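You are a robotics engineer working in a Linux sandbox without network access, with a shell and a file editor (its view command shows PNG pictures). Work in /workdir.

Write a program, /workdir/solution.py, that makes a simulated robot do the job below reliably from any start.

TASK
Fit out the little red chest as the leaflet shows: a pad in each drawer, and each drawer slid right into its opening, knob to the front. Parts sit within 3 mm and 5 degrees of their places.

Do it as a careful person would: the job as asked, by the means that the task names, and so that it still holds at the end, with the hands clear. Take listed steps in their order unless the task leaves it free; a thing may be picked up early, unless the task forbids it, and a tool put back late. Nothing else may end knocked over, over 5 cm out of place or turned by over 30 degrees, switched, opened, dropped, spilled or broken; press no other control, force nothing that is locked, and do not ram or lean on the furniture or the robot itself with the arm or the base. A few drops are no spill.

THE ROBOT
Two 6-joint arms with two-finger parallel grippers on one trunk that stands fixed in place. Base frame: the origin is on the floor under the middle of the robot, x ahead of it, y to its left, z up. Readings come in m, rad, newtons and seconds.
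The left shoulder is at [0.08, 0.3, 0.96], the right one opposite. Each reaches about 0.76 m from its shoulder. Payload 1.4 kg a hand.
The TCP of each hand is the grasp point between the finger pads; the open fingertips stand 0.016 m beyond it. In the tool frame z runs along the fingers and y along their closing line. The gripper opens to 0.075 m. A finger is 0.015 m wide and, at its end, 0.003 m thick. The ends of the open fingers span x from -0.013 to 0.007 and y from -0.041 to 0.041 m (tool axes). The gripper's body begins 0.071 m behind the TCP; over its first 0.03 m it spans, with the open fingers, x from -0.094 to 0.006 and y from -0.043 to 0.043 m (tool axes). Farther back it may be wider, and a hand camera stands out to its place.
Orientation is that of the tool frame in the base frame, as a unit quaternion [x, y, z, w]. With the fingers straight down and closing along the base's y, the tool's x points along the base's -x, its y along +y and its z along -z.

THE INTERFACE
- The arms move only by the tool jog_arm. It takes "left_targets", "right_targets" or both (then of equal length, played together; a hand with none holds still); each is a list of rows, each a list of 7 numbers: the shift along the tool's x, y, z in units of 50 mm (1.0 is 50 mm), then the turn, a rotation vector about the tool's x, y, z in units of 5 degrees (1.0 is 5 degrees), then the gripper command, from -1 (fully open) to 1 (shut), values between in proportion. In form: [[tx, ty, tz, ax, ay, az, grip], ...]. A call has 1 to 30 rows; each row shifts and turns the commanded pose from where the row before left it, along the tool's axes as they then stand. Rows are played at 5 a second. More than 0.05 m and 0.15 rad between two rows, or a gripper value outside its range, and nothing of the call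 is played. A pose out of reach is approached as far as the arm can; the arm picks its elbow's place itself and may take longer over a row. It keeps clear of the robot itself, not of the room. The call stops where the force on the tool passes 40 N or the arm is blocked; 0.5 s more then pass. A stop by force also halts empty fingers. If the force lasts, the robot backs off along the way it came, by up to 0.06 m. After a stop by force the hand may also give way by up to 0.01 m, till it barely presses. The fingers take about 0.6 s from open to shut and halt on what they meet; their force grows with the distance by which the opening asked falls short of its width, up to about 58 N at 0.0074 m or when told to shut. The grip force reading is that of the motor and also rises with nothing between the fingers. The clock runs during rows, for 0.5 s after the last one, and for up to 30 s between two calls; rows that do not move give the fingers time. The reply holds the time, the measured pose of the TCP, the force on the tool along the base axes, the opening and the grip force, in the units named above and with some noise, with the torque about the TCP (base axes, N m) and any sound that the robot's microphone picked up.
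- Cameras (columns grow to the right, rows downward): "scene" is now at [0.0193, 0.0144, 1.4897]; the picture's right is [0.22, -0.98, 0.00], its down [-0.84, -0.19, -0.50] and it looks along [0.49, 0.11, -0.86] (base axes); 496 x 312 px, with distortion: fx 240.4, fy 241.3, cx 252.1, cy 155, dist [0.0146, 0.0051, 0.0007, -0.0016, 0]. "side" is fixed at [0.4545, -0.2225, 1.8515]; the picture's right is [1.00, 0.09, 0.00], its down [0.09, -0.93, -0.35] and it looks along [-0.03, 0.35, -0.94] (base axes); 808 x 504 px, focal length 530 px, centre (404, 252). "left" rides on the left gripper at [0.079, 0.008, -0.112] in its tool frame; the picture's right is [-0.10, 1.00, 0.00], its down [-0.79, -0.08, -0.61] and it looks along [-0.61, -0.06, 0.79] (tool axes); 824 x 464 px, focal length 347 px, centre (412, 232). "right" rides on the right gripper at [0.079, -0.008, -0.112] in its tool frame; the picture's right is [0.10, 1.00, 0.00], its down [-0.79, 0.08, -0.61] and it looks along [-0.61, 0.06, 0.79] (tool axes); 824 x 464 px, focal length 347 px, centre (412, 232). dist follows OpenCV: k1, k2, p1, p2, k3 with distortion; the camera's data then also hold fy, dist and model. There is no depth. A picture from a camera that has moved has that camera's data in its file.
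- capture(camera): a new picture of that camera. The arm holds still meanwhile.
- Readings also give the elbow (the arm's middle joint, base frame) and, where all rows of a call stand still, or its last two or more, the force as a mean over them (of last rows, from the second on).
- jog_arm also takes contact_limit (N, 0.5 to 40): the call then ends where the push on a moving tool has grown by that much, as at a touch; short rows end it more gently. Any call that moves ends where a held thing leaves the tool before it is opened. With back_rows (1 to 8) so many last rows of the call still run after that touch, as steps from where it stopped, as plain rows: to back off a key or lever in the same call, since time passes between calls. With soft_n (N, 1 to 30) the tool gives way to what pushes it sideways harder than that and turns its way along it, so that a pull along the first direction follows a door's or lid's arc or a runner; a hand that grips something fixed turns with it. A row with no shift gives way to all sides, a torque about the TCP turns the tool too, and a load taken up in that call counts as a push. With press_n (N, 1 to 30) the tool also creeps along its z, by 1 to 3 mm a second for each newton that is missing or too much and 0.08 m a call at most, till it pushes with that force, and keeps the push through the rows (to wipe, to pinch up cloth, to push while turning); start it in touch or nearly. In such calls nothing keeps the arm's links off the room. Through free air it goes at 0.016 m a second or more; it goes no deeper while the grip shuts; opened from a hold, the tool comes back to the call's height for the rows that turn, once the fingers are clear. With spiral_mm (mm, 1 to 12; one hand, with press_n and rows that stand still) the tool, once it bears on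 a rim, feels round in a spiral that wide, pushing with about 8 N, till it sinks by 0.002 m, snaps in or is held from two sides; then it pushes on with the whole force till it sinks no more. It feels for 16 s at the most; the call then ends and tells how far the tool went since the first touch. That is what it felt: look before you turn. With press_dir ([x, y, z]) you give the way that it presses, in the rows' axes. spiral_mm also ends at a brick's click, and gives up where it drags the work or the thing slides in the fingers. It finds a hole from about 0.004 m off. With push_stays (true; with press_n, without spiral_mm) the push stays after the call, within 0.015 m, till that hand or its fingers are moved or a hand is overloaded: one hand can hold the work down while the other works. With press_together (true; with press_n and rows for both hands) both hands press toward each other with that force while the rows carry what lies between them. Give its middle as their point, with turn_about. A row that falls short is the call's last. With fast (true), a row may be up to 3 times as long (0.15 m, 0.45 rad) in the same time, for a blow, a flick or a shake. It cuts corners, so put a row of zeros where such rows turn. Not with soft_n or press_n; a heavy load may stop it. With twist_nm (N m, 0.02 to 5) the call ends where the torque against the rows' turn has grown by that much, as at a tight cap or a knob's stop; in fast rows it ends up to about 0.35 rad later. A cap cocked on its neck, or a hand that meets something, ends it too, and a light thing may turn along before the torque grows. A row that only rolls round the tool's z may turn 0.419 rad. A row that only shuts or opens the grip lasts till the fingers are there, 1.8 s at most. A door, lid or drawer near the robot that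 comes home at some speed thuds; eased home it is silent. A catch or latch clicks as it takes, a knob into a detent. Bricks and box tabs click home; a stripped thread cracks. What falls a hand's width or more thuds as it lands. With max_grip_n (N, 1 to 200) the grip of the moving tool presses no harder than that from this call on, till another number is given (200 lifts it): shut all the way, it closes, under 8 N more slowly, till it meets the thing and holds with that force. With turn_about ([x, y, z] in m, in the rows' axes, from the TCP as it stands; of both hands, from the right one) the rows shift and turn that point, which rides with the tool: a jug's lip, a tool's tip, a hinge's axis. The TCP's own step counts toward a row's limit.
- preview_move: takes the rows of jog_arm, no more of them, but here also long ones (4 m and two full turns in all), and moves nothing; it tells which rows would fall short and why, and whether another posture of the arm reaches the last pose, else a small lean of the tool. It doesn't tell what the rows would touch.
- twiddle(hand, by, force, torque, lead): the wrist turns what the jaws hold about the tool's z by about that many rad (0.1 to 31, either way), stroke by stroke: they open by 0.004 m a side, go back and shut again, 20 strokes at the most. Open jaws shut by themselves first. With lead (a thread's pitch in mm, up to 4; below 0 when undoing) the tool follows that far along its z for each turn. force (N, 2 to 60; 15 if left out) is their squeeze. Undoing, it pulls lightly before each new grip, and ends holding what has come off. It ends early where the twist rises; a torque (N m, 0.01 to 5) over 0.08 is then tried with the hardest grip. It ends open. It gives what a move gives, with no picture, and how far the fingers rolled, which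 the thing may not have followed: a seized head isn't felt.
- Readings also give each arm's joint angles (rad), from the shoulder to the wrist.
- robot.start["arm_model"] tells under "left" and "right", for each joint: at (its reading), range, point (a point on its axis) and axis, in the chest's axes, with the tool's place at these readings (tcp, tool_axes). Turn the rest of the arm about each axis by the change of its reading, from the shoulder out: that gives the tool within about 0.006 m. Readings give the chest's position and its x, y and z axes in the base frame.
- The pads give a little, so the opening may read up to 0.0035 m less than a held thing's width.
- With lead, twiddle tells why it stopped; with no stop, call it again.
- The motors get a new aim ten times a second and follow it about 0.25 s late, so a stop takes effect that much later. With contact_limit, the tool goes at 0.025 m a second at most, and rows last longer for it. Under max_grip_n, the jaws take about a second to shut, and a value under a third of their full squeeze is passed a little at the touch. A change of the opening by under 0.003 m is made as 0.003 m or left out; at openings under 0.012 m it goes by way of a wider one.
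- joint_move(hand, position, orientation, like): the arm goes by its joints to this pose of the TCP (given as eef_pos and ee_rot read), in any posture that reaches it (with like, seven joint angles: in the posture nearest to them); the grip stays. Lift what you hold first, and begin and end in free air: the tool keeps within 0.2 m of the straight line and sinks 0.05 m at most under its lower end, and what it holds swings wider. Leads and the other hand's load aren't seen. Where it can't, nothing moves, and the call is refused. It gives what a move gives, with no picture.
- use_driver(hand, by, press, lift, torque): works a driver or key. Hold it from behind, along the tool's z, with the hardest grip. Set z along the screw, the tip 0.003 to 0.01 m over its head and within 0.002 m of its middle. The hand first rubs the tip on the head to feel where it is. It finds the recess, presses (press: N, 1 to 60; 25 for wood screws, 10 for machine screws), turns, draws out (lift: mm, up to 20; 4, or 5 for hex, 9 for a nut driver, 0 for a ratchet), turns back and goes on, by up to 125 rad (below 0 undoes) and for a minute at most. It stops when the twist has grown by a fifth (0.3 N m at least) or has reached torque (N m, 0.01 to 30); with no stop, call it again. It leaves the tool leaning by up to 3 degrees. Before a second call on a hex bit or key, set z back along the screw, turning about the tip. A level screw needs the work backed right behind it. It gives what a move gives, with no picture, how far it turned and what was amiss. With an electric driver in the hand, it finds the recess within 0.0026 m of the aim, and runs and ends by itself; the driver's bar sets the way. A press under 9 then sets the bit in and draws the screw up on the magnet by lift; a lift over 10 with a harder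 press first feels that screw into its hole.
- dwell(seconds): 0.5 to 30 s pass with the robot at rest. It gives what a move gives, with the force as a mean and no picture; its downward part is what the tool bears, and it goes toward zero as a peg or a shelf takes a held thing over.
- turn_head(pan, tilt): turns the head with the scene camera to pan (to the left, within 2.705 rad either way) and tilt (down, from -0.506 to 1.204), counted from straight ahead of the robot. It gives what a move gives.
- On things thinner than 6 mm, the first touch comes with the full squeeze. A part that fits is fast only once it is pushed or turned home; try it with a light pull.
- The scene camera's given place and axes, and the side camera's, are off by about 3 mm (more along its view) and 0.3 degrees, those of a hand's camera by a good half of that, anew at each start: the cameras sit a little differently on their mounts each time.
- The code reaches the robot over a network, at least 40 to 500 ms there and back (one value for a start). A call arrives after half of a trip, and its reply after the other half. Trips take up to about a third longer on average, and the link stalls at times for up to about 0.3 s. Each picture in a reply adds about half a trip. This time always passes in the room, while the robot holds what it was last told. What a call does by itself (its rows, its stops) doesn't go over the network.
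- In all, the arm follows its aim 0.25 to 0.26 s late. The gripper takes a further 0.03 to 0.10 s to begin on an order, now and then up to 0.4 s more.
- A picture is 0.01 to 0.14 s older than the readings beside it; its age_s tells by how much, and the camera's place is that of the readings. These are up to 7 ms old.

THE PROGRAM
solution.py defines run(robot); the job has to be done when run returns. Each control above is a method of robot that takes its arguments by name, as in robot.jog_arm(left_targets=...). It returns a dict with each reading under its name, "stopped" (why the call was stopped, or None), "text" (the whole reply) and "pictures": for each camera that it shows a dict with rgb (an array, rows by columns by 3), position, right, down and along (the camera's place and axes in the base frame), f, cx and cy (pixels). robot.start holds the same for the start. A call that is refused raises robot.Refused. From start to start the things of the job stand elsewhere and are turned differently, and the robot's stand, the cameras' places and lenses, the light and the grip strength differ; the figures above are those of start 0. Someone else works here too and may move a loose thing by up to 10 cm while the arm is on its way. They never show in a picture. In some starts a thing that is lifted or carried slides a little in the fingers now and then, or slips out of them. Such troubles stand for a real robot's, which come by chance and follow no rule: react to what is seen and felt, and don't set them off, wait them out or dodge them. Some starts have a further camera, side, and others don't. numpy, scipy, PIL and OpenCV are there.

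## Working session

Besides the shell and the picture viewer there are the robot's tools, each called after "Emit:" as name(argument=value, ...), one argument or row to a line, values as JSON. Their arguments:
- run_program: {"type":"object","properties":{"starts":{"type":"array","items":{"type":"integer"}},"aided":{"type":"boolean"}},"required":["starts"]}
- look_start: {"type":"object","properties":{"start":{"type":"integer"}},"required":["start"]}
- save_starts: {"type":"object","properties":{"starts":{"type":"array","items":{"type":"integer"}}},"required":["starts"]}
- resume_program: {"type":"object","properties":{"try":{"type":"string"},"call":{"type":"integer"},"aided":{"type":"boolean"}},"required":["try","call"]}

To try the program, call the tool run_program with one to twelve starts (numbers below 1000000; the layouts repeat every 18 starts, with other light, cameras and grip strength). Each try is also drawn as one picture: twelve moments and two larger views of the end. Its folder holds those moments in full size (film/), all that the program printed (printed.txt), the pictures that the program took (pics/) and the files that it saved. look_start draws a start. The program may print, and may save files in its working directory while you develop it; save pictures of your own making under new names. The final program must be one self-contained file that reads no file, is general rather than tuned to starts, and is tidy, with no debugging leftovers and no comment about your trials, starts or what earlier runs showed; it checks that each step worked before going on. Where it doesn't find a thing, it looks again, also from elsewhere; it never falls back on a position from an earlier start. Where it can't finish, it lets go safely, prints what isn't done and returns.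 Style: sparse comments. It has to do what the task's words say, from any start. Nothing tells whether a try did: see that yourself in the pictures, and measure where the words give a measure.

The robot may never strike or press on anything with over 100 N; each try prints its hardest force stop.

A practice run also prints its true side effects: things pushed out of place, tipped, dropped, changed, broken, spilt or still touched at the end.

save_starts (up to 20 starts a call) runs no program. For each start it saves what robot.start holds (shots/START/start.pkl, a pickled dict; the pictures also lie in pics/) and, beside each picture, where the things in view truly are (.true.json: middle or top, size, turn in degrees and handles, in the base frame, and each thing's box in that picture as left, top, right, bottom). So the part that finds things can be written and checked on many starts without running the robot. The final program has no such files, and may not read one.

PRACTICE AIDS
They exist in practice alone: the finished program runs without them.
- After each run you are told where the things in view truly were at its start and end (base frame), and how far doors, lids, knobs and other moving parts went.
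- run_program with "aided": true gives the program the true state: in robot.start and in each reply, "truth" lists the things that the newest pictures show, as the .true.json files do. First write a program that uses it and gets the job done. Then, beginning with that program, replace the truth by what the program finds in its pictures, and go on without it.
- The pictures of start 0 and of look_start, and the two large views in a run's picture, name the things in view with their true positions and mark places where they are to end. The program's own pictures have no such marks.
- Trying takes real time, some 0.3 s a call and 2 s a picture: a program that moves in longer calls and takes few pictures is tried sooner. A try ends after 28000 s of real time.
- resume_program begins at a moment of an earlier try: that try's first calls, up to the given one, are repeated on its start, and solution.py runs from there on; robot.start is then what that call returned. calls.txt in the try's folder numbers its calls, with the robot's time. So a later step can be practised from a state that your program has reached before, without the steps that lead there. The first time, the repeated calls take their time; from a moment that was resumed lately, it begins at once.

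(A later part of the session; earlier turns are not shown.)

```bash
cd /workdir; sed -n 1,620p solution.py
```

```text
"""Fits out the drawer chest: a pad into each drawer, each drawer into its opening.

The head camera maps the table. A hand camera measures each part against its known shape just
before it is handled, so that the arm's own errors drop out. The chest is pushed round if its
front can't be reached. Frames of things: origin under the middle, y from front to back, z up.
"""
import contextlib
import functools
import itertools

import cv2
import numpy as np
from scipy.spatial import cKDTree
from scipy.spatial.transform import Rotation

TABLE = 0.74
SIDE = {"left": 1.0, "right": -1.0}
UP = np.array([0.0, 0.0, 1.0])


# ---------------------------------------------------------------- poses

def pose(R=np.eye(3), p=(0.0, 0.0, 0.0)):
    T = np.zeros(np.broadcast_shapes(np.shape(R)[:-2], np.shape(p)[:-1]) + (4, 4))
    T[..., :3, :3], T[..., :3, 3], T[..., 3, 3] = R, p, 1
    return T


def shift(x=0.0, y=0.0, z=0.0):
    return pose(p=np.stack(np.broadcast_arrays(x, y, z), -1))


def about(axis, angle):
    T = pose(p=np.zeros(np.shape(angle) + (3,)))
    i, j = (axis + 1) % 3, (axis + 2) % 3
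    T[..., i, i] = T[..., j, j] = np.cos(angle)
    T[..., j, i], T[..., i, j] = np.sin(angle), -np.sin(angle)
    return T


rx, ry, rz = (functools.partial(about, axis) for axis in range(3))


def inv(T):
    R = np.swapaxes(T[..., :3, :3], -1, -2)
    return pose(R, -(R @ T[..., :3, 3:])[..., 0])


def apply(T, points):
    return np.asarray(points) @ np.swapaxes(T[..., :3, :3], -1, -2) + T[..., None, :3, 3]


def rotvec(T):
    return Rotation.from_matrix(T[..., :3, :3]).as_rotvec()


def from_vector(v):
    return pose(Rotation.from_rotvec(v[3:]).as_matrix(), v[:3])


def to_vector(T):
    return np.concatenate([T[..., :3, 3], rotvec(T)], -1)


def on_table(x, y, yaw):
    return shift(x, y, TABLE) @ rz(yaw)


def yaw_of(T):
    return np.arctan2(T[..., 1, 0] - T[..., 0, 1], T[..., 0, 0] + T[..., 1, 1])


def flat(T):
    return on_table(T[0, 3], T[1, 3], yaw_of(T))


def askew(T):
    """Whether a thing at T lies on something else than the table."""
    return bool(T[2, 2] < np.cos(0.13) or T[2, 3] > TABLE + 0.013)


def turned(T):
    return T @ rz(np.pi)


def raised(T, height):
    return shift(z=height) @ T


def facing(T, like):
    return turned(T) if T[:3, 1] @ like[:3, 1] < 0 else T


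def gap(A, B):
    """Distance and angle between two poses."""
    cos = ((A[..., :3, :3] * B[..., :3, :3]).sum((-1, -2)) - 1) / 2
    return np.linalg.norm(A[..., :3, 3] - B[..., :3, 3], axis=-1), np.arccos(np.clip(cos, -1, 1))


def apart(A, B, distance, angle):
    return bool(np.any(np.array(gap(A, B)) > (distance, angle)))


def grid(*axes):
    return np.stack(np.meshgrid(*axes, indexing="ij"), -1).reshape(-1, len(axes))


# ---------------------------------------------------------------- shapes

# Colours of top and side faces, relative to the grey of the table top.
COLOURS = {
    "red": ((0.94, 0.56, 0.59), (0.36, 0.03, 0.06)), "gold": ((1.5, 1.2, 0.55), (0.62, 0.47, 0.06)),
    "teal": ((0.9, 1.43, 1.33), (0.28, 0.68, 0.58)), "yellow": ((1.6, 1.52, 1.04), (0.79, 0.7, 0.26)),
    "pink": ((1.72, 1.31, 1.46), (0.84, 0.5, 0.58)), "purple": ((1.4, 1.27, 1.58), (0.63, 0.5, 0.68)),
    "cream": ((1.52, 1.45, 1.3), (0.84, 0.77, 0.66)), "black": ((0.28, 0.26, 0.26), (0.14, 0.12, 0.11)),
    "lining": ((1.35, 1.33, 1.33), (1.16, 1.13, 1.1)), "bevel": ((0.28, 0.26, 0.26),) * 2,
}
# The leaflet's order: lower left, lower right, upper left, upper right.
DRAWERS = ("teal", "yellow", "pink", "purple")
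PADS = ("black", "black", "cream", "cream")
CELL_X, CELL_Z, CELL_HALF = 0.03075, (0.020, 0.0555), 0.02875
FRONT = -0.047


class Shape:
    """A thing made of coloured boxes (colour, x0, x1, y0, y1, z0, z1 in mm)."""

    def __init__(self, half, height, boxes):
        self.half, self.height, self.boxes = np.array(half), height, boxes
        self.colour = np.array([COLOURS[b[0]] for b in boxes])
        limits = np.array([b[1:] for b in boxes]).reshape(-1, 3, 2) / 1000
        self.lo, self.hi = limits.min(2), limits.max(2)
        points, along = [], []
        for lo, hi in zip(self.lo, self.hi):
            for axis in np.flatnonzero(hi - lo > 0.0135):
                spans = list(zip(lo, hi))
                spans[axis] = np.linspace(lo[axis] + 0.003, hi[axis] - 0.003,
                                          int((hi - lo)[axis] / 0.004))
                points.append(grid(*spans))
                along.append(np.tile(np.eye(3)[axis], (len(points[-1]), 1)))
        edges = np.hstack([np.vstack(points), np.vstack(along)])
        edges = edges[np.unique(np.round(edges / 0.001), axis=0, return_index=True)[1]]
        self.edge, self.edge_along = edges[:, :3], edges[:, 3:]


def chest_shape():
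    boxes = [("gold", -60.5, 60.5, -44, 44, 0, 16), ("red", -63.5, 63.5, 43, 47, 16, 91)]
    boxes += [("red", x - 2, x + 2, -47, 47, 16, 91) for x in (-61.5, 0, 61.5)]
    boxes += [("red", -63.5, 63.5, -47, 47, z, z + 4) for z in (16, 51.5, 87)]
    for s in (-1, 1):
        boxes += [("gold", s * 53.8, s * 55.2, -39.2, 39.2, 90, 91.1),
                  ("gold", -55.2, 55.2, s * 37.8, s * 39.2, 90, 91.1)]
    return Shape((0.0635, 0.047), 0.091, boxes)


def drawer_shape(colour):
    boxes = [("lining", -25, 25, -42, 42, 1, 3), (colour, -28, 28, -45, 45, 0, 1),
             ("gold", -5.5, 5.5, -60, -54, 9.5, 20.5), ("gold", -3, 3, -54, -45, 12, 18)]
    for s in (-1, 1):
        boxes += [(colour, s * 25.1, s * 28, -45, 45, 0, 30),
                  (colour, -28, 28, s * 42.1, s * 45, 0, 30),
                  ("lining", s * 25, s * 25.1, -42, 42, 3, 29.9),
                  ("lining", -25, 25, s * 42, s * 42.1, 3, 29.9)]
    return Shape((0.028, 0.045), 0.030, boxes)


def pad_shape(colour, width=None):
    if colour == "black":
        boxes = [("black", 24.2, -39.4, 39.4, 1.6, 20.2), ("black", 22.6, -41, 41, 1.6, 20.2),
                 ("bevel", 22.6, -39.4, 39.4, 1.6, 21.8)]
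    else:
        boxes = [("cream", 24.5, -40.5, 40.5, 0, 13), ("cream", 23.5, -41.5, 41.5, 0, 13)]
        boxes += [("cream", 23, y - 8.9, y + 8.9, 13, 20.5) for y in (-31.1, -10.4, 10.4, 31.1)]
    squeeze = 500 * width / boxes[0][1] if width else 1.0
    return Shape((0.0245, 0.0415), 0.022, [(name, -x * squeeze, x * squeeze, *rest) for name, x, *rest in boxes])


class Shapes(dict):
    """Shapes by kind. The pads are foam: (colour, width) is one that is squeezed to that width."""

    def __missing__(self, kind):
        return self.setdefault(kind, pad_shape(*kind))


SHAPES = Shapes(chest=chest_shape(), **{c: drawer_shape(c) for c in DRAWERS}, **{c: pad_shape(c) for c in PADS},
                beam=Shape((0.157, 0.412), 0.89, [("black", -50, 157, -412, 412, 800, 890)]))


def cast(origin, rays, items):
    """Distance and expected colour along rays, for items given as (kind, pose)."""
    depth = np.full(len(rays), np.inf)
    colour = np.ones((len(rays), 3))
    for kind, T in items:
        shape = SHAPES[kind]
        o = apply(inv(T), origin)[0]
        d = rays @ T[:3, :3] + 1e-12
        a, b = (shape.lo.min(0) - o) / d, (shape.hi.max(0) - o) / d
        near = np.flatnonzero(np.minimum(a, b).max(1) < np.maximum(a, b).min(1))
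        d = d[near]
        a, b = (shape.lo - o) / d[:, None], (shape.hi - o) / d[:, None]
        enter = np.minimum(a, b)
        t = enter.max(2)
        t[(t > np.maximum(a, b).min(2)) | (t < 0)] = np.inf
        box = t.argmin(1)
        t = t.min(1)
        hit = np.flatnonzero(t < depth[near])
        axis = enter[hit, box[hit]].argmax(1)
        lit = np.clip(-np.sign(d[hit, axis]) * T[2, axis], 0, 1)[:, None] ** 2
        shade = np.ones(len(hit))
        if kind == "chest":
            p = o + t[hit, None] * d[hit]
            inside = (abs(p[:, 0]) < 0.06) & (abs(p[:, 1]) < 0.0469) & (abs(p[:, 2] - 0.0535) < 0.034)
            shade[inside] = (0.6 + 0.2 * lit[inside, 0]) * np.exp((FRONT - p[inside, 1]) / 0.04)
            lit[inside] = 0
        top, side = shape.colour[box[hit]].transpose(1, 0, 2)
        depth[near[hit]] = t[hit]
        colour[near[hit]] = (lit * top + (1 - lit) * side) * shade[:, None]
    return depth, colour


# ---------------------------------------------------------------- pictures

# One finger, with y counted outward from its inner face, and the gripper's body (tool frame).
FINGER = np.array([[3, 0, 16], [-9, 0, 16], [3, 2, 16], [-9, 2, 16], [-23, 0, 1], [-54, 0, -43],
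                   [-60, 0, -67], [3, 25, -50], [3, 26, -67], [4, 0, -67], [-50, 25, -60]]) / 1000
BODY = grid((-0.094, 0.004), (-0.045, 0.045), (-0.0605, -0.1))


class View:
    """A picture with its colours taken relative to the table's grey."""

    def __init__(self, picture, camera, solids, spot, grey=np.full(3, 140.0)):
        self.move(camera)
        self.f = np.array([picture["f"], picture.get("fy", picture["f"])])
        self.centre = np.array([picture["cx"], picture["cy"]]) - 0.5
        rgb = np.asarray(picture["rgb"])[..., :3].astype(np.float32)
        if picture.get("dist") is not None:
            K = np.array([[self.f[0], 0, self.centre[0]], [0, self.f[1], self.centre[1]], [0, 0, 1]])
            rgb = cv2.undistort(rgb, K, np.asarray(picture["dist"], float))
        self.size = rgb.shape[:2]
        self.open = self.beside(solids, 2)
        self.grey = self.table_grey(rgb, spot, np.log(grey * np.sqrt(140 / grey.mean())))
        self.rgb = rgb / self.grey
        # A camera's black level tints the darkest tones by a few counts.
        tint = self.rgb - (light := self.rgb.mean(2, keepdims=True))
        counts = np.linalg.norm(tint, axis=2, keepdims=True) * self.grey.mean()
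        self.rgb -= tint * ramp(light, 0.6, 0.4) * 5 / np.maximum(counts, 5)
        # Overexposure clips red first, which would turn cream greenish.
        red, green, blue = np.moveaxis(self.rgb, 2, 0)
        red += ramp(rgb[..., 0], 246, 252) * np.maximum(green + 0.4 * (green - blue) - red, 0)
        self.dazzled, self.maps = ramp(rgb.max(2), 246, 253), {}

    def move(self, camera):
        self.T, self.origin = camera, camera[:3, 3]

    def beside(self, solids, margin=0):
        """Mask of the pixels that none of these convex solids covers."""
        hidden = np.zeros(self.size, np.uint8)
        for points in filter(len, solids):
            outline = np.round(np.clip(self.project(points), -9999, 9999)).astype(np.int32)
            cv2.fillConvexPoly(hidden, cv2.convexHull(outline), 1)
        return 1 - cv2.dilate(hidden, np.ones((2 * margin + 1,) * 2, np.uint8)).astype(np.float32)

    def project(self, points):
        local = (points - self.origin) @ self.T[:3, :3]
        return local[..., :2] / np.maximum(local[..., 2:], 0.005) * self.f + self.centre

    def rays(self, pixels):
        xy = (pixels - self.centre) / self.f
        return np.concatenate([xy, np.ones_like(xy[..., :1])], -1) @ self.T[:3, :3].T

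    @staticmethod
    def sample(image, pixels):
        count = pixels.size // 2
        rows = np.zeros((count // 1000 + 1, 1000, 2), np.float32)
        rows.reshape(-1, 2)[:count] = np.clip(pixels.reshape(-1, 2), -9, 9999)
        values = cv2.remap(image, rows, None, cv2.INTER_LINEAR)
        return values.reshape((-1,) + image.shape[2:])[:count].reshape(pixels.shape[:-1] + image.shape[2:])

    def table_grey(self, rgb, spot, usual):
        steps = np.linspace(-0.16, 0.16, 40)
        pixels = self.project(grid(steps + spot[0], steps + spot[1], [TABLE]))
        logs = np.log(self.sample(rgb, pixels)[self.sample(self.open, pixels) > 0.99] + 1)
        middle = usual
        for width in (0.13, 0.1, 0.08, 0.08):
            off = logs - middle
            light = off.sum(1) / 3
            weight = np.exp(-(light / 0.35) ** 2 - ((off - light[:, None]) ** 2).sum(1) / width ** 2)
            middle = (weight @ logs + 15 * usual) / (weight.sum() + 15)
        return np.exp(middle).astype(np.float32)

    def likeness(self, colour):
        if colour not in self.maps:
            self.maps[colour] = likeness(cv2.GaussianBlur(self.rgb, (0, 0), 0.6), colour)
        return self.maps[colour]

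    def telling(self, colour):
        """The pixels' weights as evidence: overexposed ones don't speak against a light colour."""
        return self.open * (1 - (colour != "black") * self.dazzled * (1 - self.likeness(colour)))


def ramp(value, zero, one):
    return np.clip((value - zero) / (one - zero), 0, 1)


def likeness(rgb, colour):
    """How much each pixel looks like that colour, from 0 to 1."""
    light = rgb.mean(-1)
    tint = (rgb - light[..., None]) / (light[..., None] + 0.15)
    strength = np.linalg.norm(tint, axis=-1)
    if colour == "table":
        return ramp(light, 0.35, 0.55) * ramp(light, 1.45, 1.2) * ramp(strength, 0.075, 0.04)
    if colour == "black":
        return ramp(light, 0.62, 0.42) * ramp(strength, 0.25, 0.12)
    if colour == "lining":
        return ramp(light, 1.0, 1.3) * ramp(strength, 0.16, 0.07)
    hue = np.mean(COLOURS[colour], 0).astype(np.float32)
    hue -= hue.mean()
    along = tint @ (hue / np.linalg.norm(hue))
    pure = along - 1.3 * np.sqrt(np.maximum(strength ** 2 - along ** 2, 0))
    if colour == "cream":
        return ramp(pure, 0.02, 0.07) * ramp(along, 0.36, 0.26) * ramp(light, 0.5, 1.0)
    full = {"red": 0.3, "gold": 0.4, "yellow": 0.19, "purple": 0.08}.get(colour, 0.14)
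    return ramp(pure, 0.15 * full, full)


def tones(rgb):
    light = rgb.mean(-1, keepdims=True) + 0.15
    return np.log(light[..., 0]), (rgb + 0.15 - light) / light


def edge_matches(view, items, reach):
    """Samples of the first item's edges, with the shifts (px) at which the picture shows such an edge."""
    shape, T = SHAPES[items[0][0]], items[0][1]
    points = apply(T, shape.edge)
    pixels = view.project(points)
    along = view.project(points + 0.001 * shape.edge_along @ T[:3, :3].T) - pixels
    along /= np.linalg.norm(along, axis=1, keepdims=True) + 1e-9
    normal = along[:, ::-1] * (1, -1)
    beside = pixels[:, None] + np.array([[-1.5], [-0.3], [0.3], [1.5]]) * normal[:, None]
    drawn = cast(view.origin, view.rays(beside).reshape(-1, 3), items)[1].reshape(-1, 4, 3)
    keep = (view.sample(view.open, beside).min(1) > 0.99) & (abs(drawn[:, 1] - drawn[:, 2]).max(1) > 0.06)
    keep &= (abs(drawn[:, 0] - drawn[:, 3]).max(1) > 0.06)
    keep &= cast(view.origin, points - view.origin, items)[0] > 0.998
    points, pixels, normal, along, drawn = (a[keep] for a in (points, pixels, normal, along, drawn))

    steps = np.arange(-reach - 2.25, reach + 2.5, 0.5)
    line = pixels[:, None] + steps[:, None] * normal[:, None]
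    shown = sum(view.sample(view.rgb, line + t * along[:, None]) for t in (-2, -1, 0, 1, 2)) / 5
    slope = np.linalg.norm(shown[:, 3:] + shown[:, 2:-1] - shown[:, 1:-2] - shown[:, :-3], axis=2)
    before, peak, after = slope[:, 1:-3], slope[:, 2:-2], slope[:, 3:-1]
    light, tint = tones(shown)
    wanted_light, wanted_tint = tones(drawn[:, [0, 3]])
    slack = 0.025 + 0.38 * np.linalg.norm(wanted_tint, axis=2).max(1, keepdims=True) + 0.06 * np.exp(-light)
    misfit = 0.0
    for i, part in enumerate((slice(0, -7), slice(7, None))):
        misfit += ((tint[:, part] - wanted_tint[:, i, None]) ** 2).sum(2) / slack[:, part] ** 2
        misfit += (light[:, part] - wanted_light[:, i, None]) ** 2 / 1.45 ** 2
    tone, wanted = (np.dstack([a, 10 * b]) for a, b in ((light, tint), (wanted_light, wanted_tint)))
    wanted = np.diff(wanted, axis=1)
    size = np.linalg.norm(wanted, axis=2) + 1e-9
    step = np.maximum(((tone[:, 7:] - tone[:, :-7]) * wanted).sum(2) / size, 1e-9)
    sharpness = peak / np.exp(light[:, 3:-4]) + 1e-9
    strength = 1 / (1 + misfit ** 2) / (1 + ((0.18 + 0.12 * size) / step) ** 2) / (1 + (0.135 / sharpness) ** 2)
    strength *= (peak > before) & (peak >= after) & (view.sample(view.open, line)[:, 3:-4] > 0.99)
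    shifts = steps[3:-4] + 0.25 + 0.25 * (after - before) / np.maximum(2 * peak - before - after, 1e-9)
    best = np.argsort(-strength, axis=1)[:, :2 + reach // 5]
    return points, normal, np.take_along_axis(shifts, best, 1), np.take_along_axis(strength, best, 1)


ROUGH = (0.008, 0.008, 0.006, 0.04, 0.04, 0.08)
NEAR = (0.003, 0.003, 0.003, 0.025, 0.025, 0.03)
LEVEL = (0.006, 0.006, 0.001, 0.005, 0.005, 0.08)
TILTED = (0.008, 0.008, 0.008, 0.15, 0.15, 0.1)
GRIPPED = (0.0008, 0.001, 0.001, 0.02, 0.008, 0.008)
SLIPPED = (0.0015, 0.006, 0.006, 0.12, 0.015, 0.015)
DRAWN = (0.0008, 0.008, 0.0008, 0.008, 0.003, 0.008)
GUESSES = np.random.default_rng(0).normal(size=(2500, 6)) * np.linspace(0, 1.2, 2500)[:, None]
SCANS = np.vstack([np.kron(np.linspace(-2.7, 2.7, 37)[:, None], np.eye(6)), 0.4 * GUESSES[::5]])


def fit(view, thing, start, others, spread):
    """Pose at which the thing's edges lie on the picture's, the share of them that do, and its scatter.

    spread tells how far off the start may be, along and about the thing's own axes.
    """
    T, middle = start, shift(z=SHAPES[thing.kind].height / 2)
    stiffness = np.diag(1 / np.square(spread))
    scale = view.f[0] / np.linalg.norm(start[:3, 3] - view.origin)
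    wide = int(np.clip(2.5 * scale * max(spread[:3]), 6, 45))
    for reach, guesses, widths in ((wide, GUESSES, (3, 2.2, 1.6, 1.2)), (wide, SCANS, (2.5, 1.8, 1.2)),
                                   (8, 0.3 * GUESSES[::5], (2, 1.4, 1.0)), (3, GUESSES[:1], (1.0, 0.7, 0.6))):
        points, normal, shifts, strength = edge_matches(view, thing.items(T) + others, reach)
        if len(points) < 15:
            return T, 0.0, np.array(spread)
        frame = T @ middle
        axes, pixels = frame[:3, :3].T, view.project(points)
        moves = list(axes) + [np.cross(a, points - frame[:3, 3]) for a in axes]
        J = np.stack([((view.project(points + 1e-4 * m) - pixels) * normal).sum(1) for m in moves], 1) / 1e-4
        drift = to_vector(inv(start @ middle) @ frame)

        def votes(changes, width, part=slice(None)):
            misses = (shifts[part] - (changes @ J[part].T)[..., None]).astype(np.float32) / width
            return strength[part] * np.exp(-0.5 * np.minimum(misses ** 2, 50))

        changes = guesses * spread
        changes = changes[np.argsort(-votes(changes, 3.5, slice(0, None, 3)).max(2).sum(1))[:16]]
        for width in np.repeat(widths, 2):
            vote = votes(changes, width)
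            total = vote.sum(2)
            target = (vote * shifts).sum(2) / (total + 1e-9)
            weight = total / (total + 0.3) / (0.8 + width) ** 2
            certainty = (J.T * weight[:, None]) @ J + stiffness
            changes = np.linalg.solve(certainty, ((weight * target) @ J - stiffness @ drift)[..., None])[..., 0]
        best = np.argmax(vote.max(2).sum(1) - 0.5 * (((changes + drift) / spread) ** 2).sum(1))
        T = frame @ from_vector(changes[best]) @ inv(middle)
    support = np.mean(total[best] / (total[best] + 0.1))
    return T, support, np.sqrt(np.diag(np.linalg.inv(certainty[best])))


def refit(view, thing, start, others, narrow, wide):
    """A fit close to the start, unless one farther off is clearly better."""
    close = fit(view, thing, start, others, narrow)
    far = fit(view, thing, close[0], others, wide)
    return far if far[1] > max(close[1] + 0.07, 0.4) else close


# ---------------------------------------------------------------- searching a picture

LEAFLET_LEAN = 0.44
LEAFLET_SIZE = (0.42, 0.293)


def box_probes(half, low, high):
    """Points on a box's sides, and just outside its outline, each with the way it must face."""
    sides, outside = [], []
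    for axis, s in itertools.product((0, 1), (-1, 1)):
        normal = s * np.eye(3)[axis]
        for t in np.linspace(-0.8, 0.8, 5):
            foot = normal * half[axis] + t * half[1 - axis] * np.eye(3)[1 - axis]
            sides += [np.r_[foot + UP * (low + (high - low) * h), normal] for h in (0.25, 0.75)]
            outside += [np.r_[foot + 0.006 * normal, normal],
                        np.r_[foot + 0.006 * normal + UP * high, -normal]]
    return np.array(sides), np.array(outside)


def upward(points):
    return np.hstack([points, np.tile(UP, (len(points), 1))])


def probes(kind):
    """Groups of (colour, weight, points) that tell whether a thing stands at a place."""
    if kind == "leaflet":
        def board(u, v):
            return upward(apply(rx(np.pi / 2 - LEAFLET_LEAN), grid(u, v, [0.0])))
        red = np.vstack([board(np.linspace(0.09, 0.17, 4), np.linspace(0.04, 0.085, 3)),
                         board(np.linspace(-0.185, -0.135, 3), np.linspace(0.155, 0.195, 3))])
        white = np.vstack([board(np.linspace(-0.2, 0.2, 12), [0.008]), board([-0.11, 0.06, 0.2], [0.04, 0.08]),
                           board(np.linspace(0.08, 0.2, 4), [0.27])])
        return [("red", 0.5, red), ("red", -0.5, white), ("lining", 0.5, white),
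                ("lining", -0.5, upward(grid(np.linspace(-0.2, 0.2, 12), [-0.012], [0.0])))]
    shape = SHAPES[kind]
    (w, d), h = shape.half, shape.height
    sides, outside = box_probes(shape.half, 0.016 * (kind == "chest"), h)
    top = upward(grid(np.linspace(-w, w, 4) * 0.8, np.linspace(-d, d, 6) * 0.85, [h]))
    sides = np.vstack([sides, top * (1, 1, 0, 1, 1, -1)])
    if kind in DRAWERS:
        rim = upward(np.vstack([grid((0.0015 - w, w - 0.0015), np.linspace(-d, d, 8) * 0.9, [h]),
                                grid(np.linspace(-w, w, 5) * 0.9, (0.0015 - d, d - 0.0015), [h])]))
        inner = top * (0.7, 0.8, 1, 1, 1, 1)
        return [(kind, 1.0, np.vstack([rim, sides])), (kind, -0.6, inner), (kind, -0.5, outside),
                ("table", 0.15, outside), ("lining", 0.2, inner)]
    colour = "red" if kind == "chest" else kind
    return [(colour, 0.75, np.vstack([top, sides])), (colour, -0.6, outside), ("table", 0.35, outside)]


PROBES = {kind: probes(kind) for kind in ("chest", "leaflet", *DRAWERS, *PADS)}


def rate(view, kind, places, visible, perch=pose()):
    """How well the picture shows the thing at each place (x, y, yaw), lifted and tilted by perch."""
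    c, s = np.cos(places[:, 2:]), np.sin(places[:, 2:])
    total = np.zeros(len(places))
    for colour, weight, probe in PROBES[kind]:
        (x, y, z), (nx, ny, nz) = apply(perch, probe[:, :3]).T, perch[:3, :3] @ probe[:, 3:].T
        points = np.stack([c * x - s * y + places[:, :1], s * x + c * y + places[:, 1:2], z + TABLE + 0 * c], -1)
        sight = view.origin - points
        facing = (c * nx - s * ny) * sight[..., 0] + (s * nx + c * ny) * sight[..., 1] + nz * sight[..., 2]
        facing = np.clip(3 * facing / np.linalg.norm(sight, axis=-1), 0, 1)
        pixels = view.project(points)
        seen = facing * view.sample(visible, pixels)
        count = np.maximum(seen.sum(1), (0.55 if weight > 0 else 0.2) * facing.sum(1) + 1e-6)
        total += weight * (seen * view.sample(view.likeness(colour), pixels)).sum(1) / count
    return total


def search(view, kind, spots, visible, count, perch=pose()):
    """The best places for the thing among the spots (x, y), as (score, pose), best first."""
    shown = view.likeness(PROBES[kind][0][0]) * visible
    if kind == "leaflet":
        yaws = np.arange(0, 2 * np.pi, 0.15)
    else:
        top = grid(*[np.linspace(-0.6, 0.6, 7) * SHAPES[kind].half.max()] * 2, [SHAPES[kind].height + perch[2, 3]])
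        around = np.c_[spots, np.full(len(spots), TABLE)][:, None] + top
        spots = spots[view.sample(shown, view.project(around)).mean(1) > (0.04 if kind in DRAWERS else 0.2)]
        yaws = np.arange(0, np.pi, np.pi / 10)
    if not len(spots):
        return []
    places = np.array([(x, y, yaw) for x, y in spots for yaw in yaws])
    scores = np.concatenate([rate(view, kind, part, visible, perch)
                             for part in np.array_split(places, len(places) // 2000 + 1)])
    found = []
    steps = grid(*[(-1, 0, 1)] * 3) * (1, 1, 4 if kind == "leaflet" else 20)
    while len(found) < count and scores.max() > 0.25:
        best = places[scores.argmax()]
        scores[(np.linalg.norm(places[:, :2] - best[:2], axis=1) < 0.03)
               & (abs(np.sin(places[:, 2] - best[2])) < 0.7)] = 0
        for size in (0.005, 0.005, 0.003, 0.002, 0.001):
            rated = rate(view, kind, best + size * steps, visible, perch)
            best = best + size * steps[rated.argmax()]
        found.append((rated.max(), on_table(*best) @ perch))
    return sorted(found, key=lambda f: -f[0])


def knob_lead(view, drawer, T, others):
    """How much more the picture speaks for the knob at the front of a drawer at T than at its back."""
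    def evidence(T):
        points = apply(T, grid((-0.003, 0, 0.003), (-0.0585, -0.0555), (0.0125, 0.0155, 0.0185)))
        pixels = view.project(points)
        seen = cast(view.origin, points - view.origin, drawer.items(turned(T)) + others)[0] > 1
        red, green, blue = view.sample(view.rgb, pixels).T
        # Brass is more orange than the yellow drawer.
        hue = (red - green) / np.maximum(red - blue, 0.001)
        brass = ramp(hue, 0.16, 0.22) * ramp(hue, 0.55, 0.42) * ramp((red - blue) / (red + 0.05), 0.2, 0.5)
        return np.mean(seen * view.sample(view.open, pixels) * (brass - 0.3))

    return evidence(T) - evidence(turned(T))


def lodgings():
    """Poses of a pad in a drawer's frame: seated, then caught on the rim at an end or a side."""
    found = [shift(z=0.003)]
    for quarter in range(4):
        wall, half = ((0.042, 0.0415), (0.025, 0.0245))[quarter % 2]
        tilt, over = grid(np.linspace(0, 0.8, 9), np.linspace(0.002, half, 6)).T
        over, tilt = (a[(2 * half - over) * np.sin(tilt) < 0.03] for a in (over, tilt))
        turn = rz(quarter * np.pi / 2)
        found += list(turn @ shift(0, wall, 0.03) @ rx(tilt) @ shift(y=over - half) @ inv(turn))
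    return np.array(found)


LODGINGS = lodgings()
SEATED = LODGINGS[0]


def lodging(view, drawer, kind, others):
    """How a pad of that kind lies in the drawer, by its outline in the picture; None if there is none."""
    spots = grid(np.arange(-0.06, 0.06, 0.002), np.arange(-0.09, 0.09, 0.002), [0.03])
    rays = apply(drawer.T, spots) - view.origin
    pixels = view.project(rays + view.origin)
    walls = cast(view.origin, rays, [(drawer.kind, drawer.T)])[0]
    images = view.likeness(kind), view.likeness(drawer.kind), view.telling(kind), view.open
    pad, rim, telling, seen = (view.sample(image, pixels) for image in images)
    alone = view.sample(view.beside([corners(*item, 0.006) for item in others]), pixels)
    covered = [(abs(spots[:, :2]) < (0.0245, 0.0415)).all(1)]
    covered += [cast(view.origin, rays, [(kind, T)])[0] < walls for T in drawer.T @ LODGINGS[1:]]
    evidence = telling * (pad - 0.45) * np.where(walls < np.inf, 1, alone)
    evidence -= 3 * seen * rim * (walls < np.inf) * ~covered[0]
    scores = np.array(covered) @ evidence / (covered[0] @ seen + 1)
    scores[0] += 0.04
    return LODGINGS[scores.argmax()] if scores.max() > -0.07 else None


def overlap(view, items):
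    """How well the first item's colour fills its outline in the picture, and keeps within it."""
    kind, T = items[0]
    pixels = view.project(corners(kind, T, 0.006)).clip(0, view.size[::-1])
    pixels = grid(*np.linspace(pixels.min(0), pixels.max(0), 36).T)
    colour = PROBES[kind][0][0]
    drawn = likeness(cast(view.origin, view.rays(pixels), items)[1], colour) > 0.5
    shown, seen = (view.sample(image, pixels) for image in (view.likeness(colour), view.telling(colour)))
    return np.minimum(drawn, shown) @ seen / (np.maximum(drawn, shown) @ seen + 20)


def undisturbed(view, earlier, thing):
    """Whether the thing was sighted at its place, and that place looks as it did in the earlier picture."""
    if earlier is None or thing.sighted is None or apart(thing.sighted, thing.T, 0.015, 0.15):
        return False
    points = apply(thing.T, SHAPES[thing.kind].edge)
    now, before = (picture.sample(picture.rgb, picture.project(points)) for picture in (view, earlier))
    return np.std(now - before) < 0.06


def locate_fallen(view, thing, visible, others):
    """The pose of a part round its last place, where it may lie on its side, on another thing or against it."""
    (w, d), spots = SHAPES[thing.kind].half, thing.last[:2, 3] + grid(*[np.linspace(-0.096, 0.096, 17)] * 2)
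    perches = [shift(z=height) for height in (0, 0.027, 0.091)]
    perches += [shift(z=d * np.sin(abs(tilt))) @ rx(tilt) for tilt in (-0.75, -0.5, -0.25, 0.25, 0.5, 0.75)]
    perches += [shift(z=w * np.sin(abs(tilt))) @ ry(tilt) for tilt in (-1.57, -1.1, -0.7, 0.7, 1.1, 1.57)]
    starts = [T for perch in perches for _, T in search(view, thing.kind, spots, visible, 2, perch)]
    best, found = 0.95, None
    for start in starts + [thing.last] * askew(thing.last):
        T, support, _ = fit(view, thing, facing(start, thing.last), others, TILTED if askew(start) else ROUGH)
        if support > 0.4 and (score := support + overlap(view, thing.items(T) + others) - 0.08 * askew(T)) > best:
            best, found = score, T
    return found


# ---------------------------------------------------------------- arms

UPPER, FORE, FORE_BEND, WRIST, HAND, HAND_OFFSET = 0.264, 0.2522, 0.2403, 0.074, 0.1662, 0.0446
LOW = np.array([-2.58, -1.536, 0.36, -1.536, 0.035, -2.059])
HIGH = np.array([2.58, 2.059, 3.054, 1.536, 3.107, 2.059])
PARK = np.array([-1.15, -0.1, 1.85, 1.3, np.pi / 2, 0.0])
WIDEST, GRIP_N = 0.075, 10
FAST, STEADY, SLOW, CREEP = 0.03, 0.018, 0.008, 0.002


class Trouble(Exception):
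    """A step went otherwise than planned; the table has to be looked at anew."""
```

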